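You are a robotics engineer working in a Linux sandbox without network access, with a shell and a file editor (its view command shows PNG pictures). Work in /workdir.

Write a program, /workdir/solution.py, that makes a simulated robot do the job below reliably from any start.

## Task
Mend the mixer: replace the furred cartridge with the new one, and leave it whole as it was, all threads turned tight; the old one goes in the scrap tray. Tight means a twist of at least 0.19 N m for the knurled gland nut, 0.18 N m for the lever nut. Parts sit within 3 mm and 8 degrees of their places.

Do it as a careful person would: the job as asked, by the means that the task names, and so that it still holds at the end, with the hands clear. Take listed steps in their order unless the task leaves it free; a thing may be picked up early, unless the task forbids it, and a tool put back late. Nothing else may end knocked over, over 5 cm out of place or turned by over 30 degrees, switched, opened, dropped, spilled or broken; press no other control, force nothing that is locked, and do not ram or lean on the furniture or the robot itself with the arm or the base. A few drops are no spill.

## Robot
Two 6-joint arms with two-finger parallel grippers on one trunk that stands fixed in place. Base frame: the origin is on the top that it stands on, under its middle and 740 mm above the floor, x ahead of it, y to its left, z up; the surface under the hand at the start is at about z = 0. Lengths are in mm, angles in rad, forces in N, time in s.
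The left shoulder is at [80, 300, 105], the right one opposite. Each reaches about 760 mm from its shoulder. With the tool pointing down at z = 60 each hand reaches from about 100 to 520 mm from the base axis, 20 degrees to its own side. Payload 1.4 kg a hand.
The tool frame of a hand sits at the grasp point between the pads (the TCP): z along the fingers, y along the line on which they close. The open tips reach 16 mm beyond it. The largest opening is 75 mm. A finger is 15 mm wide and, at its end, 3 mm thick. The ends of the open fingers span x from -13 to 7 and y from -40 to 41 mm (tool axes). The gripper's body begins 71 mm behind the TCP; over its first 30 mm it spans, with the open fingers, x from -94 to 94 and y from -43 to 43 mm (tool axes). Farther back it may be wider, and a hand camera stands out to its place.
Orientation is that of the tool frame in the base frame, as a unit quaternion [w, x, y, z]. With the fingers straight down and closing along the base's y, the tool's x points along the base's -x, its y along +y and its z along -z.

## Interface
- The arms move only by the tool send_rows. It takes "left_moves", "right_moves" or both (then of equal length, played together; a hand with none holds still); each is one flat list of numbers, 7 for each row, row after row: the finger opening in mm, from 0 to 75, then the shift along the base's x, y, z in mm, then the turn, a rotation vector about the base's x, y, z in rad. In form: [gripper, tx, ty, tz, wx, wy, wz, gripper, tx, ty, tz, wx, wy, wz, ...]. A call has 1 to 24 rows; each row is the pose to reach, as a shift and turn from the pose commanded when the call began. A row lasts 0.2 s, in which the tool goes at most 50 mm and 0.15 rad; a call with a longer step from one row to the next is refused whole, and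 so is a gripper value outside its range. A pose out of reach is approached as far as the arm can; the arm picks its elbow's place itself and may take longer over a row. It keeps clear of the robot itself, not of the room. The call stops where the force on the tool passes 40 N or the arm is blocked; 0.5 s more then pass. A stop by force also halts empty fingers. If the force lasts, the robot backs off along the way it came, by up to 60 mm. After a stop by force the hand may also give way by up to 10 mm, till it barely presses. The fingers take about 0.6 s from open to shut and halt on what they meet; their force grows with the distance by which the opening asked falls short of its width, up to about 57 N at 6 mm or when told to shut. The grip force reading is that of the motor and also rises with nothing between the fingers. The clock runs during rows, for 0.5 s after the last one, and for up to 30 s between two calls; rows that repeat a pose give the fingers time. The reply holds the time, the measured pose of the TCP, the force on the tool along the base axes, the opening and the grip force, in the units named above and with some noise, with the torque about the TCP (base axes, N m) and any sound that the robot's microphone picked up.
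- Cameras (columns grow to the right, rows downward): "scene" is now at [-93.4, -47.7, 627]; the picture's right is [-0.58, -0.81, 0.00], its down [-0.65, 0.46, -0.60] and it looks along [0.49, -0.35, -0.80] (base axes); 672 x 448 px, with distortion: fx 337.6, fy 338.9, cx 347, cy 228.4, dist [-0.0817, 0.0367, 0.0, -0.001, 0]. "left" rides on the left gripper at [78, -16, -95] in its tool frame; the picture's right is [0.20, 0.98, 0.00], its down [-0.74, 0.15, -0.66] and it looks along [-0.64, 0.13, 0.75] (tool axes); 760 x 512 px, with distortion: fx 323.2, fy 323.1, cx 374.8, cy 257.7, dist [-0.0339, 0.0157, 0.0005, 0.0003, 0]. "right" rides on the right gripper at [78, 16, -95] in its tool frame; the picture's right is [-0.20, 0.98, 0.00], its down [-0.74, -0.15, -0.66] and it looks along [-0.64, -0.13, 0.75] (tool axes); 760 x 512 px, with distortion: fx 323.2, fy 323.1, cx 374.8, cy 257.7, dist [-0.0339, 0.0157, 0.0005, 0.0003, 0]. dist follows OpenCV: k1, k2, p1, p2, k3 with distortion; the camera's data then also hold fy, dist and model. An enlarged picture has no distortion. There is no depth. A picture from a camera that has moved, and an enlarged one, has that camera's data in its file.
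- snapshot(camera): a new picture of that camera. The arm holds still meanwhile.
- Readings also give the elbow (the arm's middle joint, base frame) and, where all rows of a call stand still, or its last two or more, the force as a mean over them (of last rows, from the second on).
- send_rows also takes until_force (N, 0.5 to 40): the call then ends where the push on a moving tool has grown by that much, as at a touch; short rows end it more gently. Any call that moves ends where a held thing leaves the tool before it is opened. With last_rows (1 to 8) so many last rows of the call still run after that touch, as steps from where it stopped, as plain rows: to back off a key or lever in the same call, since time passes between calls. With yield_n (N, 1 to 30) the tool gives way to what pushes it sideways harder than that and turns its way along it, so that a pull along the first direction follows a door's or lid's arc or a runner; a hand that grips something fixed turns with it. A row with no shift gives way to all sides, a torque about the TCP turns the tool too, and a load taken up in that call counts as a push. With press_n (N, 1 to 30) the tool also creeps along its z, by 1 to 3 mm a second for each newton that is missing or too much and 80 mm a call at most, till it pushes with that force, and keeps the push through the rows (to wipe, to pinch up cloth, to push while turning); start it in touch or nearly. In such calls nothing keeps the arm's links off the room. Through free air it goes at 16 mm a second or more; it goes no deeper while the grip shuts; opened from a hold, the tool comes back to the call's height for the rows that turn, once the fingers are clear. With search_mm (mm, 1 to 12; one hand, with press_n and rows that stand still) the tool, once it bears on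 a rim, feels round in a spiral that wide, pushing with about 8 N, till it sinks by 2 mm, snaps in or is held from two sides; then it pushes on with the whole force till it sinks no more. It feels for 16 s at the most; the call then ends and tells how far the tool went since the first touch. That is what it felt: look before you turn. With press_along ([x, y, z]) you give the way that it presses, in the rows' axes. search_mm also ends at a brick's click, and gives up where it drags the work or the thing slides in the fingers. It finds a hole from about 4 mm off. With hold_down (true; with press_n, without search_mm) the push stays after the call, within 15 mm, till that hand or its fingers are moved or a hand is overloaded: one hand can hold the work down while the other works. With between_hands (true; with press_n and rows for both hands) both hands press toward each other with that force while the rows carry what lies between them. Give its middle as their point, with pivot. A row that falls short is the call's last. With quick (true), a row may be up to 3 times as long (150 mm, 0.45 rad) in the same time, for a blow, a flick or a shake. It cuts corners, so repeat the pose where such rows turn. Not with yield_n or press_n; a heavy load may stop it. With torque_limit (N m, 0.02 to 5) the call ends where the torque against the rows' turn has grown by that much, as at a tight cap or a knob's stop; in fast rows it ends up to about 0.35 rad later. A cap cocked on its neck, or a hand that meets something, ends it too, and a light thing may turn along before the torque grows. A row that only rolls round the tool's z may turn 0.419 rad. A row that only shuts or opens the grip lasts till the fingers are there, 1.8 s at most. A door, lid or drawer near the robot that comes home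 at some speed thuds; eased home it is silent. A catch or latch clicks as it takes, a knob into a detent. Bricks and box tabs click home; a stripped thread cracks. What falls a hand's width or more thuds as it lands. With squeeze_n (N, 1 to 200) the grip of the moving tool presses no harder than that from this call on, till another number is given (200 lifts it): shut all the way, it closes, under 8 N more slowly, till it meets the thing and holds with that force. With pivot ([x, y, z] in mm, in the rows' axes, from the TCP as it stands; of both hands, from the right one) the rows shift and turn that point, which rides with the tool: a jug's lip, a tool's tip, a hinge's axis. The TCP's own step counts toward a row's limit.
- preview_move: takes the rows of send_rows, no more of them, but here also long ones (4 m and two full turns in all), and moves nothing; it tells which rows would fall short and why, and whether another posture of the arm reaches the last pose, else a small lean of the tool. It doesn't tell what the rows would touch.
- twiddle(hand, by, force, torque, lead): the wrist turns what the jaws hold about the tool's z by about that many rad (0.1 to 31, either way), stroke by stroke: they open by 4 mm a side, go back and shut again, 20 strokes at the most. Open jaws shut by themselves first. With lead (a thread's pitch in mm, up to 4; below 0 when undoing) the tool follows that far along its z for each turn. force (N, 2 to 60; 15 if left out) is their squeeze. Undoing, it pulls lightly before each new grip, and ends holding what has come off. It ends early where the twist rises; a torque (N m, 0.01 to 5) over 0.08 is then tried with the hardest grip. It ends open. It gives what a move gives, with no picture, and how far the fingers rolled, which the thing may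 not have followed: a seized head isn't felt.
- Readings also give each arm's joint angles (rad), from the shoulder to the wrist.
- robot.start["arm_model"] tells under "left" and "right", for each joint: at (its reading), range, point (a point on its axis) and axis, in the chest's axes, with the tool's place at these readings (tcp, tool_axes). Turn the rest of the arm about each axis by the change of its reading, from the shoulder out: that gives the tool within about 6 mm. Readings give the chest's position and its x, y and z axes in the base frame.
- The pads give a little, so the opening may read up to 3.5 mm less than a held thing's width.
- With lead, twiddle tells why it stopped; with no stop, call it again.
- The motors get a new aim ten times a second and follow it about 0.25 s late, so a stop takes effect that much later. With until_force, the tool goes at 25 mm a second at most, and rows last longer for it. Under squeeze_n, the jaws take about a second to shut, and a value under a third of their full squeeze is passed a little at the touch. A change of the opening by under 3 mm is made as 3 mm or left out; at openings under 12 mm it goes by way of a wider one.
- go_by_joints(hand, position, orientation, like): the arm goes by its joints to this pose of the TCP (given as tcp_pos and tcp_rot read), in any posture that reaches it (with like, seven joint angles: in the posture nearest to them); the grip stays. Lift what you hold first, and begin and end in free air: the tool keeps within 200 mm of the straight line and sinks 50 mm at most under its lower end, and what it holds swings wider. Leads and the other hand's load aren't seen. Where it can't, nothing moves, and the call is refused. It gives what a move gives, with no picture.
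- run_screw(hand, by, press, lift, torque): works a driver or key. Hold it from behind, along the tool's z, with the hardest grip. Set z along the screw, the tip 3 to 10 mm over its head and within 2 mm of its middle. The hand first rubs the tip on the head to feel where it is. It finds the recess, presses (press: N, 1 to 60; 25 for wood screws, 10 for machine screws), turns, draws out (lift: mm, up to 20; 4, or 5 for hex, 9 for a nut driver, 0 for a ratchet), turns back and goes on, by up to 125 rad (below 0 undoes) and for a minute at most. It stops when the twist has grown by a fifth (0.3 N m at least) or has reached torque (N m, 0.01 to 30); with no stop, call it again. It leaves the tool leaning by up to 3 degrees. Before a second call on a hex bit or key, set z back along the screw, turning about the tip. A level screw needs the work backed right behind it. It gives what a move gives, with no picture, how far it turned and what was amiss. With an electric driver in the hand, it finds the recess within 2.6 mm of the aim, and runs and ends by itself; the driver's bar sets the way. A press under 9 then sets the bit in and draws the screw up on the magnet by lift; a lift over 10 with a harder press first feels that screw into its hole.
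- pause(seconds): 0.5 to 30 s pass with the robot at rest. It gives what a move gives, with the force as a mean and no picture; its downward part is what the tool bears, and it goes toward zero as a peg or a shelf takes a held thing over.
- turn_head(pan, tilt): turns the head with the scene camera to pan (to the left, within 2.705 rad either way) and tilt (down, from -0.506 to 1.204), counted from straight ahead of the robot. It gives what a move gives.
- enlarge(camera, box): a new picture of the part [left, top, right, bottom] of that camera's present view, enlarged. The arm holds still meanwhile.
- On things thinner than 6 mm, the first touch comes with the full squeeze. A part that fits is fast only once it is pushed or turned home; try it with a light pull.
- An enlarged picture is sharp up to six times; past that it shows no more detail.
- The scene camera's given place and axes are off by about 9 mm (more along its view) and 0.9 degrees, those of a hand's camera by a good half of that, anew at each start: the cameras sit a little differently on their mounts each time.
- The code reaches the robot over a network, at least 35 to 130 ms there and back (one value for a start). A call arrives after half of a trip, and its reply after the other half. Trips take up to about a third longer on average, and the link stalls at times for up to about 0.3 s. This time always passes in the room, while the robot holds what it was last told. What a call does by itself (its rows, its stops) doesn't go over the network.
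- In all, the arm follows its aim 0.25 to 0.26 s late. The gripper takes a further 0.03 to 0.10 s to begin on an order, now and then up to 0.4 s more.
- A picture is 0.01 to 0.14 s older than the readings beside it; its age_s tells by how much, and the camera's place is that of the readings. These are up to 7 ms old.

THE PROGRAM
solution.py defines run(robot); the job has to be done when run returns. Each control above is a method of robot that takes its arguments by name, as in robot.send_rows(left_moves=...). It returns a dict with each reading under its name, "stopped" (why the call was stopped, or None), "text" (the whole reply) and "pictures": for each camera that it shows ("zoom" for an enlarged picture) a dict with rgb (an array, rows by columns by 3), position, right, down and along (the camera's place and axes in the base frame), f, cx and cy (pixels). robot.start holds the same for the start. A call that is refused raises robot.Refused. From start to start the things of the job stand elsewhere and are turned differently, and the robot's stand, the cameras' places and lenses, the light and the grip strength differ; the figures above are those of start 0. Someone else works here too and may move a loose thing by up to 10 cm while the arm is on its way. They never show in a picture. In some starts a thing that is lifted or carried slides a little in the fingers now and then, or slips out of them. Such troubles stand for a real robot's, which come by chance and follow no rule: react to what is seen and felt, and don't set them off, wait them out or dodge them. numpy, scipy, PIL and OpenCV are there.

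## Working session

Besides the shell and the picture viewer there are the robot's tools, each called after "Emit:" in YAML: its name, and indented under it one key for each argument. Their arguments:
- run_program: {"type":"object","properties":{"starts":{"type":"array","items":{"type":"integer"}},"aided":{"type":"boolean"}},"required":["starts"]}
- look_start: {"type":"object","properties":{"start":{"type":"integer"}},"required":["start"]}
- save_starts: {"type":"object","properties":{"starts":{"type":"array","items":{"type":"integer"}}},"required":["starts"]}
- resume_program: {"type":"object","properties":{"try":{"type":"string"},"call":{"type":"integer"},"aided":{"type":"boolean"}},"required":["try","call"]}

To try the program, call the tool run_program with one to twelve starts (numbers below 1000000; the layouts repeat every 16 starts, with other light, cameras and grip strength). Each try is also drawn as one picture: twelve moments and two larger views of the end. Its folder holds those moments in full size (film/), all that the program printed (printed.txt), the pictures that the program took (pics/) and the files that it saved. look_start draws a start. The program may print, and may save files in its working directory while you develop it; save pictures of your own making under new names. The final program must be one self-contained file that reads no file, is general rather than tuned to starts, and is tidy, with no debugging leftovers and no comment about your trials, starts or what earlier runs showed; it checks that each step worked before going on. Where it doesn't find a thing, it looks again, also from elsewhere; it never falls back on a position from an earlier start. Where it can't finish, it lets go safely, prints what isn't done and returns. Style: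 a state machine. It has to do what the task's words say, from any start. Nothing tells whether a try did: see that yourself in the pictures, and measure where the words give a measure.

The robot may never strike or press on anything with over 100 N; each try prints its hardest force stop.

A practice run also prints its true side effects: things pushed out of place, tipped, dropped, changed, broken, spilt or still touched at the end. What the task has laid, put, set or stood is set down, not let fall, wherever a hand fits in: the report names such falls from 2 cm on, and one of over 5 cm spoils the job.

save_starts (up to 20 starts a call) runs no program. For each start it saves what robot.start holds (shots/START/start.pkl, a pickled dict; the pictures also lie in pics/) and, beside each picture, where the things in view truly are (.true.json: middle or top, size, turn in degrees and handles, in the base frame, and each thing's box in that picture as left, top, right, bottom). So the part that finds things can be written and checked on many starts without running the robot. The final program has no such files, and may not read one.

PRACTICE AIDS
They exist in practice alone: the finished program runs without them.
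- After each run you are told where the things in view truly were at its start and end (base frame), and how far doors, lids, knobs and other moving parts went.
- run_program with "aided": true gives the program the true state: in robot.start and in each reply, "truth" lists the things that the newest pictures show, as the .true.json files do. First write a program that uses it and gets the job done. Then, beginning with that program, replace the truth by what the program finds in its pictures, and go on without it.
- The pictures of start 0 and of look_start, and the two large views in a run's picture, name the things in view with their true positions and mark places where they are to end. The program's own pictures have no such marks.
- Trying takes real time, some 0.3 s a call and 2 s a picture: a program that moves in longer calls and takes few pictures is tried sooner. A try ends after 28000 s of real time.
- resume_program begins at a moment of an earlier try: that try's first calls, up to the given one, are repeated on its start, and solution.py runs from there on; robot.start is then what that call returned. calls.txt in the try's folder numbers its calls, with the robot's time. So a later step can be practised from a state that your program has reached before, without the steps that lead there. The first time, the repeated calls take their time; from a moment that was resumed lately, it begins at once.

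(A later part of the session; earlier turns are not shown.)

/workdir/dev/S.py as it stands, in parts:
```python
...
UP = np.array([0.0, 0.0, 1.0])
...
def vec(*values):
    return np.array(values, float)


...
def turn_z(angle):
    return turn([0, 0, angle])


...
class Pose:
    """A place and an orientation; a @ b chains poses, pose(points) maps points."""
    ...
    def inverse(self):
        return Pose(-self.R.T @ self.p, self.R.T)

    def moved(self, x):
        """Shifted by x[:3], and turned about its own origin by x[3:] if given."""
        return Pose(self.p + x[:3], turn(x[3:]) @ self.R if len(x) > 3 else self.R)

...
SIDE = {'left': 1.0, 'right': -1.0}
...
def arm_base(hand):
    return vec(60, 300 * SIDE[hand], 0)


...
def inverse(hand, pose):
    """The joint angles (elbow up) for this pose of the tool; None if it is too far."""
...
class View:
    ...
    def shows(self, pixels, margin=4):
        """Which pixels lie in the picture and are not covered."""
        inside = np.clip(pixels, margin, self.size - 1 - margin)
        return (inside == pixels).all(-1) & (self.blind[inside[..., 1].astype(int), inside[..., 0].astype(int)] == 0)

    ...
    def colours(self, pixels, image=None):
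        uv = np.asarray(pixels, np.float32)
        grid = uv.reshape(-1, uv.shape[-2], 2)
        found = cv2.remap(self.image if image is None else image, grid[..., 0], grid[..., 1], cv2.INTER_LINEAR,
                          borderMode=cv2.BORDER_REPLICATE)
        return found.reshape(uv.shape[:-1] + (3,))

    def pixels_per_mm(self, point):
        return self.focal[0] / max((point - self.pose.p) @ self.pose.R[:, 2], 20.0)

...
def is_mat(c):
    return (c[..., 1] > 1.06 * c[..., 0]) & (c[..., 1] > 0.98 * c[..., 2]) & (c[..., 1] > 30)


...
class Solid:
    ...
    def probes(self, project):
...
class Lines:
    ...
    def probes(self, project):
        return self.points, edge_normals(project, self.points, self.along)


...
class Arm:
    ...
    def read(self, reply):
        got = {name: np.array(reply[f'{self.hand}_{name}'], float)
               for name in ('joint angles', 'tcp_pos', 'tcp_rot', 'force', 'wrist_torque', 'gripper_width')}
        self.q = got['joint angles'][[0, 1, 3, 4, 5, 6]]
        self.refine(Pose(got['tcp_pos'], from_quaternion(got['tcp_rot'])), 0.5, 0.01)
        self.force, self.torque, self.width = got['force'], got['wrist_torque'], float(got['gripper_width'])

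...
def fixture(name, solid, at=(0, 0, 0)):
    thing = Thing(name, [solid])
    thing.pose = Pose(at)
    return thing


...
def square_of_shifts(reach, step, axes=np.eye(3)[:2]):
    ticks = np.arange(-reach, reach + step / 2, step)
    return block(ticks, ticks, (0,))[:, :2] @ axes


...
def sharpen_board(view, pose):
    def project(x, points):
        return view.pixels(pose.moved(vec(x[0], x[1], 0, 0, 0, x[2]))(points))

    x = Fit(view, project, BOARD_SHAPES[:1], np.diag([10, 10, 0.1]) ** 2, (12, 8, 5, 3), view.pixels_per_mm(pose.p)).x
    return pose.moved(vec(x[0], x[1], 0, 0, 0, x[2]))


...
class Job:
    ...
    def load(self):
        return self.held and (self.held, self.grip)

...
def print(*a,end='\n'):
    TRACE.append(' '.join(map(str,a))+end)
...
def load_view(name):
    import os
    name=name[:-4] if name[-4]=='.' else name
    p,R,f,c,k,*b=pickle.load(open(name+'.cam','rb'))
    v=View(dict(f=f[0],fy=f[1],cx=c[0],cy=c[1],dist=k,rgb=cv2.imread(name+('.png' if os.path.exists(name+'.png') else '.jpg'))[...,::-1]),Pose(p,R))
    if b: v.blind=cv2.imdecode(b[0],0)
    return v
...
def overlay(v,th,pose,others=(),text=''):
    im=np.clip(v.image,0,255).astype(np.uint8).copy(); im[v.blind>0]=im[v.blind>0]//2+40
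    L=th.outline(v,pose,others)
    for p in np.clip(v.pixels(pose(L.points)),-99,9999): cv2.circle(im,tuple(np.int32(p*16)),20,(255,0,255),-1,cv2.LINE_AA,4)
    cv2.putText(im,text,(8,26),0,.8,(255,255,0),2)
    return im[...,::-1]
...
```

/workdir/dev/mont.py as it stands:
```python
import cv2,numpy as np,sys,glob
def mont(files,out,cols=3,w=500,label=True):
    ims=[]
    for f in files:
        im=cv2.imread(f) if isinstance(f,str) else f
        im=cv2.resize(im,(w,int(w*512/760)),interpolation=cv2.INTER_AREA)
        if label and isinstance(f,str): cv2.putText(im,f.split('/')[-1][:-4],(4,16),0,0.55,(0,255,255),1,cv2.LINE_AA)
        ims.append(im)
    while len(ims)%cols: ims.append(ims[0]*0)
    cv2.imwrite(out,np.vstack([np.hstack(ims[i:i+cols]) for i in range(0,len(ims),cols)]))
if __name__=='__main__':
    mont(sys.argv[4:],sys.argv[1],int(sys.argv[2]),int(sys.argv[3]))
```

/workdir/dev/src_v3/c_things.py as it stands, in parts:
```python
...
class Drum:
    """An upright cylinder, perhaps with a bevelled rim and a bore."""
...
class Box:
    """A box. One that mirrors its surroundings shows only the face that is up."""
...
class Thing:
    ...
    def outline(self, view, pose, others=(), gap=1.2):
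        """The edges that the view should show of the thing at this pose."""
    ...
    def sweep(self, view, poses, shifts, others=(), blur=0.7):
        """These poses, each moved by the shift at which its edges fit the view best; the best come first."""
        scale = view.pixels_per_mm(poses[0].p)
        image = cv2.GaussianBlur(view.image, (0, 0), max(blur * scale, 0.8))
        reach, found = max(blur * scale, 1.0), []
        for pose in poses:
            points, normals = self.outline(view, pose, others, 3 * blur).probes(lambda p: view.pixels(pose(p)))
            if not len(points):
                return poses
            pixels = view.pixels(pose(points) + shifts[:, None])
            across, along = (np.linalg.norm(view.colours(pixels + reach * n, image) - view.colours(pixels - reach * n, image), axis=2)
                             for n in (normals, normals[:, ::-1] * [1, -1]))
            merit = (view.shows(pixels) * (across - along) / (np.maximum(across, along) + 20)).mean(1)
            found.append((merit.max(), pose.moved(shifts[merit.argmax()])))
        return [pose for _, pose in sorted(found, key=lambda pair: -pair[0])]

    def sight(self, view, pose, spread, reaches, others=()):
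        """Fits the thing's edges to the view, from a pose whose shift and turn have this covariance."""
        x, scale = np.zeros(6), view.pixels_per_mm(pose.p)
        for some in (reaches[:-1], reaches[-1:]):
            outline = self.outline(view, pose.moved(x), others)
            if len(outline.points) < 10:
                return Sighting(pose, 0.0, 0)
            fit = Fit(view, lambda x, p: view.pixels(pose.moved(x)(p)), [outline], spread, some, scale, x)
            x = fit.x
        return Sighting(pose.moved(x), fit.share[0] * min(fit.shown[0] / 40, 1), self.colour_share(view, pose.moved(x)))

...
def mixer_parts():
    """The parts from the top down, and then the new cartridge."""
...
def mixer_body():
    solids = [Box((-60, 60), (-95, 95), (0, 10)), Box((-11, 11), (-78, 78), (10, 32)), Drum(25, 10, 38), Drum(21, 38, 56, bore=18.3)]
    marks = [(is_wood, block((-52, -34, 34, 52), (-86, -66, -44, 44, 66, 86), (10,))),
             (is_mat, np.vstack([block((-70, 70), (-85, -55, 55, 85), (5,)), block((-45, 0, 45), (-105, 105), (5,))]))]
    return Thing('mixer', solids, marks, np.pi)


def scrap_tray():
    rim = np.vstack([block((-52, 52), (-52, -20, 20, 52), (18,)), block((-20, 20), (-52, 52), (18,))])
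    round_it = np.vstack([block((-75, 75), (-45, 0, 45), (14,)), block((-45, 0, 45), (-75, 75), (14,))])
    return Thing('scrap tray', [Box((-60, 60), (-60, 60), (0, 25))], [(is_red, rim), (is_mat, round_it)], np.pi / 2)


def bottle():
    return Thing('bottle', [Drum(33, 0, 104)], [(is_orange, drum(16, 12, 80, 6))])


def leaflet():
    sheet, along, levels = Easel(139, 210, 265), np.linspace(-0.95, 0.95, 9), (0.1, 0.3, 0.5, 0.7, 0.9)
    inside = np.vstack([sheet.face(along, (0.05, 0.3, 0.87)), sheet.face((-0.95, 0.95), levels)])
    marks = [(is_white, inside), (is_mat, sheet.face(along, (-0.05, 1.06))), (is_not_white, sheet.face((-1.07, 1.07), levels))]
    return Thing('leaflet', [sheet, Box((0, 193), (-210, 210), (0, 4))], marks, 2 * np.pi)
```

```bash
cd /workdir && cat dev/build.sh dev/w.py; cat dev/t11.py; ls dev
```

```text
#!/bin/sh
# usage: [STATE=file BASE=n] build.sh files...
cd /workdir; cat src/[a-y]_*.py dev/harness.py > dev/S.py; cat dev/S.py "$@" > solution.py
if [ -n "$STATE" ]; then echo "STATE='$(base64 -w0 $STATE)'" >> solution.py; else echo "STATE=None" >> solution.py; fi
echo "BASE=${BASE:-0}" >> solution.py


def wrapm(cls,name,after=None,before=None):
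    old=getattr(cls,name)
    def new(s,*a,**k):
        if before: before(s,*a,**k)
        r=old(s,*a,**k)
        if after: after(s,r,*a,**k)
        return r
    new.__name__=name; setattr(cls,name,new)
LAST={}
def _look(a,v,*x,**k):
    LAST['view']=v; LAST['n']=REC[0].n; save_view('v%04d'%REC[0].n,v)
wrapm(Arm,'look',_look)
wrapm(Job,'look_at_scene',lambda j,v,*a,**k: save_view('s%04d'%REC[0].n,v))
def _sight(th,r,view,pose,spread,reaches,others=()): LAST['sight']=(th,r,view,others); LAST.setdefault('all',[]).append((th,r,view,others,pose))
wrapm(Thing,'sight',_sight)
def shot(tag,th,r,view,others):
    cv2.imwrite('o%04d_%s.jpg'%(LAST['n'],tag),overlay(view,th,r.pose,others,'%d %s %s e%.2f c%.2f'%(LAST['n'],tag,th.name,r.edges,r.colours)))
TN={'lever':'mixer lever','red ring':'scald stop ring','gland nut':'knurled gland nut','white ring':'pressure ring'}
def tru(j,part,pose):
    t=REC[0].truth.get(TN.get(part.name,part.name)); m=REC[0].truth.get('_board')
    if not t or m is None: return ''
    c=j.mixer.pose(m.inverse()(t['centre'])); mine=pose(part.corners.min(0)/2+part.corners.max(0)/2)
    return 'TRUE d%s yaw %.1f tilt %s'%(mine-c,deg(wrap(pose.yaw-(np.radians(t['yaw']+90)-m.yaw+j.mixer.pose.yaw),part.period or 1e-6)),t['tilt'])
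_standing=standing
def standing(view,th,pose,others,*a,**k):
    r=_standing(view,th,pose,others,*a,**k); LAST['sight']=(th,r,view,others); LAST.setdefault('all',[]).append((th,r,view,others,pose)); return r
def _find(j,r,part,*a,**k):
    th,s,v,o=LAST['sight']; shot('find',th,s,v,o)
    print('  [%d] find'%REC[0].n,part.name,r,s.pose.p,'yaw %.1f e%.2f c%.2f'%(deg(part.pose.yaw),s.edges,s.colours),tru(j,part,part.pose))
wrapm(Job,'find',_find)
def _hold0(j,*a,**k): LAST['grip']=j.grip
def _hold(j,r,*a,**k):
    th,s,v,o=LAST['sight']; shot('hold',th,r,v,o); T=j.arm.pose(); ax=turn_z(heading(T)); P=T@j.grip; d=(P@Pose(UP*th.hold)).minus(T@LAST['grip']@Pose(UP*th.hold))
    print('  [%d] hold'%REC[0].n,th.name,'moved',np.r_[d[:3]@ax,d[3:]@ax]*D,'e%.2f w%.1f'%(r.edges,j.arm.width),tru(j,th,P))
wrapm(Job,'check_hold',_hold,_hold0)
def _seat0(j,*a): LAST['all']=[]
def _seat(j,r):
    d={th.name:(th,s,v,o) for th,s,v,o,_ in LAST['all']}
    for i,x in enumerate(d.values()): shot('seat%d'%i,*x)
wrapm(Job,'check_seat',_seat,_seat0)
def _sb0(a,*x,**k): LAST['p']=a.pose()@Pose(PINCH)
wrapm(Arm,'see_board',lambda a,r,*x,**k: print('  [%d] board'%REC[0].n,r,(a.pose()@Pose(PINCH)).minus(LAST['p'])*D),_sb0)
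wrapm(Arm,'see_point',lambda a,r,v,s,p: print('  [%d] point'%REC[0].n,s-p,'err',a.error[:6]*57.3,a.error[6:12]))
def _st0(a,*x,**k): LAST['n0']=REC[0].n
wrapm(Arm,'settle',lambda a,r,goal,*x,**k: print('  [%d] settle'%REC[0].n,REC[0].n-LAST['n0'],(a.pose()@Pose(PINCH)).minus(goal@Pose(PINCH))*D),_st0)
wrapm(Arm,'grip',lambda a,r,o,*x,**k: print('  [%d] grip %.0f -> %.1f'%(REC[0].n,o,a.width),a.pinch(),'F',a.force,'T',a.torque))
def pose_out(P): return None if P is None else (P.p,P.R)
_TI=Trouble.__init__
def _ti(s,*a):
    _TI(s,*a); print('TRUTH',{k[:7]:(t['centre'],t['yaw'],t['tilt']) for k,t in REC[0].truth.items() if k[0]!='_'}); say('[%d] TROUBLE'%REC[0].n,str(a[0])[:90],[f.name for f in traceback.extract_stack() if f.name not in('new','run','<module>','_ti')][-5:])
Trouble.__init__=_ti
MOST_TROUBLES=6
def run(robot):
    r=Rec(robot); j=Job(r); t=r.truth.get('chrome sleeve')
    if t: r.truth['_board']=Pose(t['centre'][:2]+[0],turn_z(np.radians(t['yaw']+90)))
    for name in STATES:
        def before(j,*a,name=name,**k):
            LAST['all']=[]
            print('[%d] %.0fs == %s'%(r.n,r.clock,name),j.held and j.held.name or '',[p.name[:3] for p in j.stack][-1:]); flush()
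        wrapm(Job,name,None,before)
    j.chores=[getattr(j,c.__name__) for c in j.chores]
    try: j.run()
    except Exception as e:
        say('[%d] %.0fs EXC'%(r.n,r.clock),repr(e),[f.name for f in traceback.extract_tb(e.__traceback__) if f.name!='new'][2:],traceback.extract_tb(e.__traceback__)[-1].lineno); print(traceback.format_exc())
        try: j.arm.look(); j.look_at_scene()
        except Exception: pass
    finally: r.save()
    say('end',TRACE[-1].strip()[:200])
STATES='make_way calibrate survey take_hold undo pull_off park scrap fetch fit tighten finish recover hunt give_up'.split()
import sys; sys.path.insert(0,'dev')
from S import *
import S,builtins,glob,re; print=builtins.print
data=[]
for run in sorted(glob.glob('runs/02[57]_start*')):
    try: tr=open(run+'/trace.txt').read()
    except Exception: continue
    k=0
    for m in re.finditer(r'\[(\d+)\] find new cartridge True \[([^\]]*)\] yaw (\S+) e(\S+) .*? yaw (\S+) tilt',tr):
        k+=1
        if k>6: break
        data.append((run,int(m[1]),Pose([float(x) for x in m[2].split()],turn_z(np.radians(float(m[3])+90*(abs(float(m[5]))>45))))))
def strip(v,pose,a,zs,r):
    pts=np.stack(np.broadcast_arrays(r*np.cos(a)[None],r*np.sin(a)[None],zs[:,None]),-1); px=v.pixels(pose(pts)); return v.colours(px),v.shows(px)
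def evidence(v,pose):
    eye=pose.inverse()(v.pose.p); facing=np.arctan2(eye[1],eye[0]); quarter=round(facing/(np.pi/2))
    a=quarter*np.pi/2+np.arange(-.24,.25,.02); out=[]
    for zs in np.arange(7,21.),np.arange(25,38.):
        c,ok=strip(v,pose,a,zs,18.2 if zs[0]<20 else 17.4)
        if ok.mean()<.9: return 0,0,0,0
        p=np.log(c+20).mean(0); d=gaussian_filter1d(p,1,axis=0,mode='nearest'); t=np.linspace(-1,1,len(a)); d=d-np.vander(t,3)@np.polyfit(t,d,2)
        out.append(np.sqrt((d**2).mean()))
    return quarter%2,out[0],out[1],wrap(quarter*np.pi/2-facing)
ims=[]
if __name__=='__main__':
  rows=[]
  for run,n,pose in data:
    v=load_view(run+'/v%04d'%n); q,e,ref,ang=evidence(v,pose); rows.append((q,e,ref,ang,run[5:],n,v.pixels_per_mm(pose.p)))
  for q in 0,1:
    print('rib in front' if q else 'plain'); 
    print(' '.join('%.0f/%.0f'%(1000*r[1],1000*r[2]) for r in sorted(rows,key=lambda r:r[1]) if r[0]==q))
  print([r[3:] for r in rows if r[0]==1 and r[1]<.025],[r[3:] for r in rows if r[0]==0 and r[1]>.012])
L.py
S.py
am0.py
an1.py
an2.py
an3.py
an4.py
an5.py
an6.py
ba0.py
ba004.pkl
build.sh
cam.py
cm.py
e1.py
e10.py
e11.py
e12.py
e13.py
e14.py
e2.py
e3.py
e4.py
e5.py
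e6.py
e7.py
e8.py
e9.py
edge.py
fing0.py
fing1.py
fr.py
fr2.py
fr3.py
harness.py
kin.py
kin0.py
lg.py
lib0.py
lib1.py
mock.py
mock2.py
mont.py
mv.py
old_c_arm.py
ov.py
plot.py
src_v1
src_v2
src_v3
st.py
t1.py
t10.py
t11.py
t2.py
t3.py
t4.py
t5.py
t6.py
t7.py
t8.py
t9.py
tq.py
tr.sh
w.py
x0.py
```

```bash
cd /workdir && cat dev/harness.py; cat dev/mock.py; cat dev/tr.sh dev/mv.py dev/st.py; ls runs | tail -30
```

```text
import pickle, base64, time, builtins, traceback, sys
np.set_printoptions(precision=2, suppress=True, linewidth=200)
TRACE=[]; REC=[None]
def print(*a,end='\n'):
    TRACE.append(' '.join(map(str,a))+end)
def say(*a):
    print(*a); builtins.print(*a)
def flush(): open('trace.txt','w').write(''.join(TRACE))
class Rec:
    def __init__(s, robot, n=0): s.r=robot; s.Refused=robot.Refused; s.start=robot.start; s.n=n; s.log=[]; s.truth={}; s.keep('start',{},robot.start); REC[0]=s
    def keep(s,name,kw,r):
        d={k:v for k,v in r.items() if k!='pictures'}
        d['pictures']={k:{a:b for a,b in v.items() if a!='rgb'} for k,v in r.get('pictures',{}).items()}
        s.clock=r.get('clock',getattr(s,'clock',0)); s.last=r
        t=r.get('truth')
        if t: s.truth.update({x['name']:x for x in (t['things'] if isinstance(t,dict) else t) if 'centre' in x})
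        f=sys._getframe(2); st=[]
        while f and len(st)<9: st.append(f.f_code.co_name); f=f.f_back
        s.log.append((s.n,name,kw,d,st))
    def __getattr__(s,name):
        if name.startswith('__'): raise AttributeError(name)
        def f(**kw):
            s.n+=1
            try: r=getattr(s.r,name)(**kw)
            except s.Refused as e: say('   [%d] refused'%s.n,name,e); raise
            s.keep(name,kw,r)
            x=[l for l in r['text'].split('\n') if l and not l.startswith(('clock','left_','right_','chest','head')) and 'joints allow' not in l and 'stops so far' not in l and not l.startswith('truth')]
            if name=='send_rows':
                if x or r['stopped']: say('   [%d]'%s.n,str(r['stopped'] or x)[:200])
            elif name not in('snapshot','enlarge'): print('   [%d]'%s.n,name,r['stopped'],str(x)[:200])
            return r
        return f
    def save(s): pickle.dump(s.log,open('log.pkl','wb')); flush()
def save_view(name,view):
    cv2.imwrite(name+'.jpg',np.clip(view.image,0,255).astype(np.uint8)[...,::-1],[cv2.IMWRITE_JPEG_QUALITY,97,cv2.IMWRITE_JPEG_SAMPLING_FACTOR,cv2.IMWRITE_JPEG_SAMPLING_FACTOR_444])
    pickle.dump((view.pose.p,view.pose.R,view.focal,view.centre,view.lens,cv2.imencode('.png',view.blind)[1]),open(name+'.cam','wb'))
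def load_view(name):
    import os
    name=name[:-4] if name[-4]=='.' else name
    p,R,f,c,k,*b=pickle.load(open(name+'.cam','rb'))
    v=View(dict(f=f[0],fy=f[1],cx=c[0],cy=c[1],dist=k,rgb=cv2.imread(name+('.png' if os.path.exists(name+'.png') else '.jpg'))[...,::-1]),Pose(p,R))
    if b: v.blind=cv2.imdecode(b[0],0)
    return v
def deg(x): return np.degrees(x)
def overlay(v,th,pose,others=(),text=''):
    im=np.clip(v.image,0,255).astype(np.uint8).copy(); im[v.blind>0]=im[v.blind>0]//2+40
    L=th.outline(v,pose,others)
    for p in np.clip(v.pixels(pose(L.points)),-99,9999): cv2.circle(im,tuple(np.int32(p*16)),20,(255,0,255),-1,cv2.LINE_AA,4)
    cv2.putText(im,text,(8,26),0,.8,(255,255,0),2)
    return im[...,::-1]
D=np.array([1,1,1,57.3,57.3,57.3])
import sys; sys.path.insert(0,'dev')
import S
from S import *
import json,traceback,builtins
from builtins import print
def go(i,verbose=False,draw=None):
    st=pickle.load(open('shots/%d/start.pkl'%i,'rb')); tr={}
    for c in ('left','right','scene'): tr.update({t['name']:t for t in json.load(open('shots/%d/pics/000_%s.true.json'%(i,c)))['things'] if 'centre' in t})
    class R:
        start=st; Refused=KeyError
        def snapshot(s,camera): return {'pictures':{camera:st['pictures'][camera]}}
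        def enlarge(s,camera,box): return {'pictures':{'zoom':st['pictures'][camera]}}
    j=Job(R()); log=[]; out=[]
    def follow(a,path,*x,**k): a.q=path[-1]; a.width=a.opening if not j.held else j.held.width; log.append(len(path))
    Arm.follow=follow
    def settle(a,g,*x,**k): a.q=a.reach(g)
    Arm.settle=settle; Arm.bear=lambda *a,**k:None
    def grip(a,o,s=None): a.opening=o; a.width=o; return o
    Arm.grip=grip; Arm.see_fingers=lambda a:True; Arm.see_board=lambda *a:True
    Job.see_board=lambda *a:True; Job.check_hold=lambda s:None; Job.check_seat=lambda s:s.decide; Job.find_tray=FT; S.standing=lambda v,t,p,*a:Sighting(p,0,0); Job.find=lambda *a,**k:True
    def close_on(s,part):
        s.arm.width=part.width; s.arm.opening=0; s.grip=s.arm.pose().inverse()@part.pose
        t=s.arm.pose(); y=heading(t); d='%s(%.1f %.1f)'%(part.name[:3],wrap(y-s.arm.azimuth(t.p)),-np.arcsin(t.R[:2,2]@turn_z(y)[:2,0]))
        if sys._getframe(1).f_code.co_name!='regrip': out.append(d)
    Job.close_on=close_on
    def tighten(s):
        n=s.stack[-1]; n.tight=True; m,p=s.choose_grasp(n); s.let_go(n); s.swing(n,m,p); s.let_go(n); s.back_off(n); return s.decide
    Job.tighten=tighten
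    def tp(n): t=tr[n]; return Pose(t['centre'][:2]+[0],turn_z(np.radians(t['yaw']+90)))
    survey=SURVEY
    def spot(s,views,thing,*a,**k):
        n={'bottle':'body wash bottle'}.get(thing.name,thing.name)
        if thing is s.leaflet: thing.pose=tp(n)@Pose([-96.5,0,0])
        elif n in tr: thing.pose=tp(n)
        return True
    Job.spot=spot
    def sv(s):
        r=survey(s); cells=s.free_mat[0]; b=s.mixer.pose.inverse()(cells)
        ok=np.min([t.distance(cells+8*UP) for t in s.room.standing([s.room.table])],0)
        ok=np.minimum(ok,np.maximum(60-s.leaflet.pose.inverse()(cells)[:,0],0)); ok=np.minimum(ok,(cells@s.mixer.pose.R[:,0])+(150 if abs(s.mixer.pose.yaw)>.4 else 120))
        for h in SIDE: ok=np.minimum(ok,Box((-40,40),(-104,104),(-9,9)).distance(cells-arm_base(h)))
        s.free_mat=cells,ok; return r
    Job.survey=sv
    def sd(s,place):
        SD(s,place); out.append('->(%d,%d)'%tuple(place.p[:2]))
    Job.set_down=sd
    def arc(s,*a):
        r=ARC(s,*a)
        if sys._getframe(1).f_code.co_name=='undo': out.append('arc%.1f'%(r[1]-r[0]))
        return r
    Job.arc=arc
    S.print=lambda *a,**k:None
    t=time.time()
    j.chores=[getattr(j,n) for n in ('find_mixer','make_way','calibrate','survey')]; state=j.decide
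    try:
        while state: state=state()
    except Trouble as e:
        out.append('TROUBLE %s %s'%(e,[f.name for f in traceback.extract_tb(e.__traceback__)][1:]))
    print(i,j.arm.hand,'%.1fs'%(time.time()-t),' '.join(out))
    return j
def FT(s):
    t=s.vantage(s.tray.pose.p,130,100); s.travel(t)
SURVEY=Job.survey; SD=Job.set_down; ARC=Job.arc
if __name__=='__main__':
    for i in (map(int,sys.argv[1:]) if sys.argv[1:] else range(16)): go(i,len(sys.argv)>1)
#!/bin/sh
# tr.sh run from to
python3 - "$@" <<'P'
import sys,re
a,b=int(sys.argv[2]),int(sys.argv[3]); skip=sys.argv[4] if len(sys.argv)>4 else '^$'; n=0
for l in open('/workdir/runs/%s/trace.txt'%sys.argv[1]):
    m=re.match(r'\s*\[(\d+)\]',l)
    if m: n=int(m.group(1))
    if a<=n<=b and not l.startswith(('  File','    ')) and not re.search(skip,l): print(re.sub(r'  +',' ',l.rstrip())[:260])
P
import pickle,numpy as np,sys,glob
for run in sorted(glob.glob('runs/%s_start*'%sys.argv[1])):
    try: L=pickle.load(open(run+'/log.pkl','rb'))
    except Exception: continue
    last={}; hand='right'; tcp={}
    for n,name,kw,d,st in L:
        for h in 'left','right':
            if h+'_moves' in kw: hand=h
        if hand+'_tcp_pos' in d: tcp[n]=(np.array(d[hand+'_tcp_pos']),d[hand+'_gripper_width'])
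        t=d.get('truth'); t=t['things'] if isinstance(t,dict) else t
        for x in t or []:
            if 'centre' not in x: continue
            c=np.array(x['centre'],float)
            if x['name'] in last:
                m,p,y=last[x['name']]
                near=min([np.linalg.norm(tcp[k][0]-p) for k in tcp if m<=k<=n] or [999])
                if np.linalg.norm(c-p)>6 and abs(c[2]-p[2])<2 and c[2]<55 and near>45: print(run[5:],x['name'],'calls',m,n,p,'->',c,'yaw',y,x['yaw'],'hand dist',[int(np.linalg.norm(tcp[k][0]-p)) for k in tcp if m<=k<=n][-8:],st[1:5])
            last[x['name']]=(n,c,x['yaw'])
import sys,re,glob,numpy as np
np.set_printoptions(precision=1,suppress=True)
for run in sorted(glob.glob('runs/%s_start*'%sys.argv[1])):
    try: tr=open(run+'/trace.txt').read()
    except Exception: continue
    o=[]; f=lambda s:np.array([float(x) for x in s.split()])
    for m in re.finditer(r'\[(\d+)\] hold (.*?) moved \[([^\]]*)\] e(\S+)',tr):
        d=f(m[3])
        if np.abs(d[:3]).max()>2.8 or np.abs(d[3:]).max()>4 or float(m[4])<.5: o.append('H%s:%s%s e%s'%(m[1],m[2][:7],d,m[4]))
    for m in re.finditer(r'\[(\d+)\] find (.*?) (True|False) .*? e(\S+) c(\S+)',tr):
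        if m[3]=='False' or float(m[4])<.6: o.append('F%s:%s %s e%s'%(m[1],m[2][:7],m[3][0],m[4]))
    g=[m[1]+'.'+m[2] for m in re.finditer(r'gate (\d+) (\d+) ',tr) if m[2]!='0']
    b=re.findall(r'\[(\d+)\] board False',tr); chi=[float(x) for x in re.findall(r'board \d+ \d+ \S+ chi (\S+)',tr)]
    for m in re.finditer(r'seat (.*?) \[([^\]]*)\] (\S+) spindle \[([^\]]*)\] (\S+)',tr):
        d=f(m[2])
        if np.abs(d[:3]).max()>1.8 or float(m[3])<.5: o.append('S:%s%s e%s'%(m[1][:7],d[:3],m[3]))
    print(run[9:],'gates',g[:8],'noboard',b[:9],'chi',max(chi+[0]),'\n   ',' | '.join(o[:14]))
023_start0
023_start1
023_start6
023_start7
024_start1
024_start10
024_start3
024_start4
025_start0
025_start1
025_start12
025_start13
025_start2
025_start3
025_start4
025_start5
026_start0
026_start13
026_start3
027_start100
027_start101
027_start102
027_start103
027_start104
027_start105
027_start106
027_start107
027_start109
027_start110
027_start111
```

```bash
cd /workdir && cat runs/027_start100/printed.txt | tail -30; ls runs/027_start100 | head -80; ls runs/027_start100/film
```

```text
[308] TROUBLE the gland nut is not where it was ['_run_module_as_main', '_run_code', 'fetch', 'approach']
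end The mixer is mended.
calls.txt
film
film.png
log.pkl
o0081_hold.jpg
o0083_hold.jpg
o0102_hold.jpg
o0104_hold.jpg
o0120_hold.jpg
o0122_hold.jpg
o0137_hold.jpg
o0139_hold.jpg
o0202_hold.jpg
o0204_hold.jpg
o0218_hold.jpg
o0220_hold.jpg
o0236_hold.jpg
o0240_hold.jpg
o0247_find.jpg
o0249_find.jpg
o0252_find.jpg
o0258_hold.jpg
o0261_hold.jpg
o0265_hold.jpg
o0277_seat0.jpg
o0279_find.jpg
o0281_find.jpg
o0283_find.jpg
o0288_hold.jpg
o0291_hold.jpg
o0295_hold.jpg
o0304_seat0.jpg
o0304_seat1.jpg
o0306_find.jpg
o0308_find.jpg
o0313_find.jpg
o0315_find.jpg
o0316_find.jpg
o0318_find.jpg
o0321_find.jpg
o0325_hold.jpg
o0328_hold.jpg
o0332_hold.jpg
o0468_seat0.jpg
o0468_seat1.jpg
o0470_find.jpg
o0472_find.jpg
o0476_find.jpg
o0483_hold.jpg
o0486_hold.jpg
o0491_hold.jpg
o0500_seat0.jpg
o0500_seat1.jpg
o0502_find.jpg
o0504_find.jpg
o0507_find.jpg
o0512_hold.jpg
o0515_hold.jpg
o0519_hold.jpg
o0540_seat0.jpg
o0540_seat1.jpg
o0542_find.jpg
o0544_find.jpg
o0547_find.jpg
o0552_hold.jpg
o0555_hold.jpg
o0559_hold.jpg
o0577_seat0.jpg
o0577_seat1.jpg
o0579_find.jpg
o0581_find.jpg
o0584_find.jpg
o0589_hold.jpg
o0592_hold.jpg
o0596_hold.jpg
o0601_hold.jpg
o0608_hold.jpg
o0784_seat0.jpg
o0784_seat1.jpg
pics
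00_0s.png
01_28s.png
02_76s.png
03_122s.png
04_175s.png
05_281s.png
06_390s.png
07_594s.png
08_698s.png
09_816s.png
10_1005s.png
11_1130s.png
```

View /workdir/runs/027_start100/film.png

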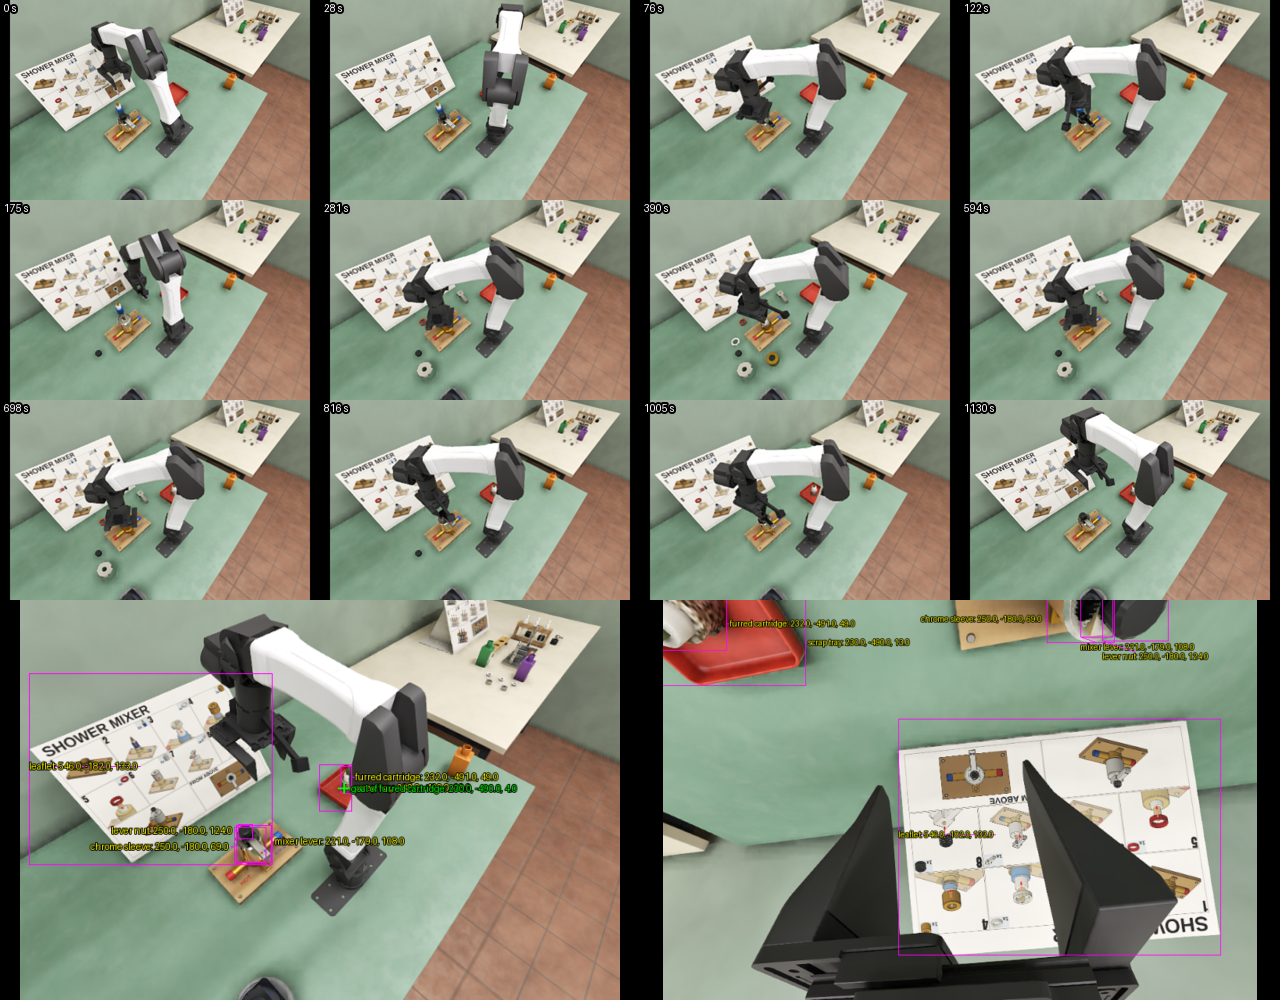

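```bash
cd /workdir && ls runs/027_start100/ | grep -E '^[sv]0.*jpg' | tr '\n' ' '; python3 dev/mv.py 027; python3 dev/mv.py 025
```

```text
s0001.jpg s0002.jpg s0019.jpg v0006.jpg v0008.jpg v0010.jpg v0012.jpg v0014.jpg v0016.jpg v0018.jpg v0021.jpg v0024.jpg v0033.jpg v0041.jpg v0048.jpg v0055.jpg v0062.jpg v0069.jpg v0076.jpg v0081.jpg v0083.jpg v0090.jpg v0092.jpg v0102.jpg v0104.jpg v0111.jpg v0113.jpg v0120.jpg v0122.jpg v0129.jpg v0131.jpg v0137.jpg v0139.jpg v0147.jpg v0150.jpg v0157.jpg v0165.jpg v0173.jpg v0181.jpg v0189.jpg v0196.jpg v0202.jpg v0204.jpg v0211.jpg v0213.jpg v0218.jpg v0220.jpg v0228.jpg v0230.jpg v0236.jpg v0238.jpg v0240.jpg v0247.jpg v0249.jpg v0252.jpg v0258.jpg v0260.jpg v0261.jpg v0264.jpg v0265.jpg v0276.jpg v0277.jpg v0279.jpg v0281.jpg v0283.jpg v0288.jpg v0290.jpg v0291.jpg v0294.jpg v0295.jpg v0303.jpg v0304.jpg v0306.jpg v0308.jpg v0313.jpg v0314.jpg v0315.jpg v0316.jpg v0318.jpg v0321.jpg v0325.jpg v0327.jpg v0328.jpg v0331.jpg v0332.jpg v0368.jpg v0388.jpg v0410.jpg v0432.jpg v0455.jpg v0467.jpg v0468.jpg v0470.jpg v0472.jpg v0476.jpg v0483.jpg v0485.jpg v0486.jpg v0490.jpg v0491.jpg v0499.jpg v0500.jpg v0502.jpg v0504.jpg v0507.jpg v0512.jpg v0514.jpg v0515.jpg v0518.jpg v0519.jpg v0539.jpg v0540.jpg v0542.jpg v0544.jpg v0547.jpg v0552.jpg v0554.jpg v0555.jpg v0558.jpg v0559.jpg v0576.jpg v0577.jpg v0579.jpg v0581.jpg v0584.jpg v0589.jpg v0591.jpg v0592.jpg v0595.jpg v0596.jpg v0600.jpg v0601.jpg v0607.jpg v0608.jpg v0631.jpg v0650.jpg v0670.jpg v0688.jpg v0706.jpg v0725.jpg v0747.jpg v0783.jpg v0784.jpg 027_start100 knurled gland nut calls 306 307 [ 122. -103.   19.] -> [ 90. -58.  19.] yaw 18.0 18.0 hand dist [46] ['send', 'follow', 'travel', 'approach']
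027_start109 chrome sleeve calls 311 312 [276. -27.  29.] -> [341. -33.  29.] yaw -65.0 -65.0 hand dist [154] ['send', 'follow', 'travel', 'locate']
027_start111 lever nut calls 143 144 [ 379. -189.    8.] -> [ 431. -198.    8.] yaw -44.0 -41.0 hand dist [88, 204] ['send', 'follow', 'travel', 'approach']
025_start1 chrome sleeve calls 142 143 [156.  61.  29.] -> [162.  64.  29.] yaw -129.0 -129.0 hand dist [56, 238] ['send', 'follow', 'travel', 'approach']
```

```bash
cd /workdir && python3 - <<'E'
import re
p='src/c_things.py'; s=open(p).read()
old=s[s.index("        scale = view.pixels_per_mm(poses[0].p)\n"):s.index("    def sight(self")]
new='''        width = blur * np.median([view.pixels_per_mm(pose.p) for pose in poses])
        image, reach, found = cv2.GaussianBlur(view.image, (0, 0), max(width, 0.8)), max(width, 1.0), []
        for pose in poses:
            points, normals = self.outline(view, pose, others, 3 * blur).probes(lambda p: view.pixels(pose(p)))
            if not len(points):
                continue
            pixels = view.pixels(pose(points) + shifts[:, None])
            across, along = (np.linalg.norm(view.colours(pixels + reach * n, image) - view.colours(pixels - reach * n, image), axis=2)
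                             for n in (normals, normals[:, ::-1] * [1, -1]))
            merit = (view.shows(pixels) * (across - along) / (np.maximum(across, along) + 20)).mean(1)
            found.append((merit.max(), pose.moved(shifts[merit.argmax()])))
        return [pose for _, pose in sorted(found, key=lambda pair: -pair[0])] or poses

'''
s=s.replace(old,new); open(p,'w').write(s)
E
dev/build.sh dev/w.py
cat > dev/t12.py <<'E'
import sys; sys.path.insert(0,'dev')
from S import *
import S,builtins,glob,re; print=builtins.print
TN={'lever':'mixer lever','red ring':'scald stop ring','gland nut':'knurled gland nut','white ring':'pressure ring','bottle':'body wash bottle'}
def scenes(pattern,want=lambda st:'see_board' in st):
    for run in sorted(glob.glob('runs/'+pattern)):
        try: L=pickle.load(open(run+'/log.pkl','rb'))
        except Exception: continue
        truth={}; B=None
        for n,name,kw,d,st in L:
            t=d.get('truth'); t=t['things'] if isinstance(t,dict) else t
            truth.update({x['name']:x for x in t or [] if 'centre' in x})
            if B is None: B=Pose(truth['chrome sleeve']['centre'][:2]+[0],turn_z(np.radians(truth['chrome sleeve']['yaw']+90)))
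            if name=='snapshot' and kw['camera']!='scene' and want(st): yield run,n,dict(truth),B,kw['camera'],{x['name'] for x in t or []}
def world(v,truth,B):
    b=sharpen_board(v,B); M=b@B.inverse()
    mixer,tray,leaf,bot=mixer_body(),scrap_tray(),leaflet(),bottle(); mixer.pose=b; out=[mixer]
    for th in [tray,leaf,bot]+mixer_parts():
        t=truth.get(TN.get(th.name,th.name))
        if not t: continue
        mid=(th.corners.min(0)+th.corners.max(0))/2
        P=Pose(t['centre'],turn_z(np.radians(t['yaw']+90)))@Pose(-mid)
        if th.name=='lever' and P.p[2]<10: P=Pose(P.p*[1,1,0],P.R)@th.rest
        th.pose=M@P; out.append(th)
    out+=[fixture('post',Drum(50,0,700))]+[fixture('foot',s,arm_base(h)) for h in SIDE for s in (Drum(60,0,130),Box((-42,42),(-105,105),(0,8)))]
    return out
def cover(v,things,m=6):
    for th in things:
        for s in th.solids:
            P=th.pose(s.corners)
            if ((P-v.pose.p)@v.pose.R[:,2]).max()>0: v.cover(P,m)
def strangers(view,middle,radius):
    cells=middle*[1,1,0]+square_of_shifts(radius,3)+6*UP
    px=view.pixels(cells); return cells[view.shows(px)&~is_mat(view.colours(px))]
def seek(view,part,middle,radius,yaws):
    strange=strangers(view,middle,radius+40)
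    tiles=[t for t in middle*[1,1,0]+square_of_shifts(radius,40) if (np.linalg.norm(strange-t,axis=1)<45).sum()>8]
    if not tiles: return []
    return part.sweep(view,[Pose(t,turn_z(y))@part.rest for t in tiles for y in yaws],square_of_shifts(22,2),blur=1.5)
if __name__=='__main__':
  rng=np.random.default_rng(0); res={}; ims=[]
  sc=list(scenes('027_start*')); print(len(sc))
  for i in rng.permutation(len(sc))[:int(sys.argv[1])]:
    run,n,truth,B,hand,seen=sc[i]
    v=load_view(run+'/v%04d'%n); W=world(v,truth,B); blind=v.blind.copy()
    for th in W:
        if not isinstance(th,Part) or th.pose.p[2]>8 or th.name.startswith('furred') or TN.get(th.name,th.name) not in seen: continue
        v.blind=blind.copy(); cover(v,[o for o in W if o is not th])
        if v.shows(v.pixels(th.pose(th.corners))).mean()<.9: continue
        a=rng.uniform(0,7); mid=th.pose.p+rng.uniform(30,100)*vec(np.cos(a),np.sin(a),0)
        t=time.time()
        c=seek(v,th,mid,120,th.pose.yaw+np.arange(-.2,.21,.05) if th.period>4 else [0])
        d=[np.linalg.norm((p.p-th.pose.p)[:2]) for p in c]; rank=next((k for k,x in enumerate(d) if x<9),99)
        own=len(strangers(v,th.pose.p,45))
        res.setdefault(th.name,[]).append((rank,own,time.time()-t))
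        if rank>1 and c: print(run[5:],n,th.name,rank,np.round(d[:4]),'%.1f'%v.pixels_per_mm(th.pose.p)); ims.append(overlay(v,th,c[0],text='%s %d %s'%(run[9:],n,th.name)))
  for k,r in res.items(): r=np.array(r); print(k,len(r),'ranks',np.bincount(np.minimum(r[:,0],5).astype(int)),'cells',np.percentile(r[:,1],[0,10,50]),'t %.1f'%r[:,2].mean())
  for k,im in enumerate(ims[:12]): cv2.imwrite('/tmp/f%02d.jpg'%k,im)
E
rm -f /tmp/f*.jpg; time python3 dev/t12.py 150
```

```text
677
027_start109 310 chrome sleeve 99 [10. 15. 18. 59.] 1.4
027_start106 231 white ring 99 [13. 13. 16. 16.] 1.5
027_start105 248 red ring 99 [12. 20. 13. 32.] 1.3
027_start106 518 lever 22 [15. 17. 13. 22.] 1.2
027_start100 518 lever 6 [10. 10. 10. 19.] 1.3
027_start106 521 lever 15 [14. 12. 12. 12.] 1.3
027_start106 303 lever 10 [15. 13. 13. 13.] 1.3
027_start106 303 red ring 99 [13. 13. 19. 19.] 1.1
027_start109 134 chrome sleeve 99 [13. 12. 10. 10.] 1.5
027_start109 215 chrome sleeve 99 [11. 43. 15. 59.] 1.4
027_start109 136 chrome sleeve 7 [12. 53. 48. 81.] 1.7
027_start109 278 chrome sleeve 99 [12. 14. 62. 62.] 1.4
027_start101 175 lever nut 99 [12. 12. 48. 34.] 1.9
027_start101 175 lever 3 [14. 10. 14.  7.] 1.3
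027_start101 175 chrome sleeve 99 [10. 55. 60. 47.] 1.0
027_start109 200 red ring 99 [13. 13. 13. 13.] 1.7
027_start100 113 lever nut 99 [11. 14. 24. 54.] 1.4
027_start105 227 red ring 99 [16. 16. 16. 16.] 1.1
027_start106 262 lever 99 [16. 14. 17. 13.] 1.0
027_start106 262 red ring 99 [13. 13. 34. 53.] 1.4
027_start106 262 white ring 99 [ 14. 128. 123.  19.] 1.1
027_start105 315 red ring 99 [ 16.  16. 123.  30.] 1.2
027_start109 297 chrome sleeve 99 [10. 49. 18. 39.] 1.6
027_start106 85 new cartridge 99 [11. 13. 31. 57.] 1.2
027_start106 293 lever 7 [12. 12. 14. 12.] 1.5
027_start105 328 red ring 99 [14. 14. 13. 13.] 1.1
new cartridge 2 ranks [1 0 0 0 0 1] cells [280.  280.8 284. ] t 0.2
chrome sleeve 8 ranks [1 0 0 0 0 7] cells [ 29.   45.1 175.5] t 0.1
lever nut 19 ranks [17  0  0  0  0  2] cells [59.  61.6 79. ] t 0.0
red ring 27 ranks [19  1  0  0  0  7] cells [103.  109.8 127. ] t 0.1
white ring 20 ranks [18  0  0  0  0  2] cells [ 71.   95.2 102. ] t 0.1
lever 20 ranks [13  0  0  1  0  6] cells [ 20.   77.8 211.5] t 0.5
gland nut 6 ranks [6] cells [411. 412. 414.] t 0.1
real	0m22.159s
user	0m21.981s
sys	0m0.210s
```

```bash
cd /workdir && python3 dev/mont.py /tmp/m.jpg 4 380 /tmp/f0[0-7].jpg; sed -i 's/if x<9),99)/if x<18),99)/; s/own=len(strangers(v,th.pose.p,45))/own=len(strangers(v,th.pose.p,45)); e=standing(v,th,c[0],[],4,.1) if c else None/; s/append((rank,own,time.time()-t))/append((rank,own,time.time()-t,e.edges if e else 0,e.colours if e else 0))/; s/.t %.1f.%r\[:,2\].mean())/"e",np.percentile(r[:,3],[0,10,50]),"c",np.percentile(r[:,4],[0,10,50]))/' dev/t12.py; time python3 dev/t12.py 677
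```

```text
677
027_start105 472 red ring 99 [ 18.  20. 224. 224.] 1.1
new cartridge 13 ranks [13] cells [167.  168.4 256. ] e [0.47 0.49 0.51] c [0.62 0.62 0.71]
chrome sleeve 24 ranks [24] cells [ 29.   49.3 163. ] e [0.75 0.77 0.82] c [0.42 0.75 1.  ]
lever nut 78 ranks [78] cells [55.  60.7 74. ] e [0.7  0.79 0.87] c [0.5 0.5 1. ]
red ring 81 ranks [80  0  0  0  0  1] cells [102. 108. 127.] e [0.77 0.81 0.88] c [0.5 1.  1. ]
white ring 89 ranks [89] cells [ 71.  97. 103.] e [0.68 0.72 0.76] c [1. 1. 1.]
lever 85 ranks [85] cells [ 20.   76.2 210. ] e [0.64 0.71 0.81] c [0.17 0.67 1.  ]
gland nut 18 ranks [18] cells [365. 400. 414.] e [0.73 0.78 0.86] c [1. 1. 1.]
real	2m1.296s
user	1m56.915s
sys	0m1.124s
```

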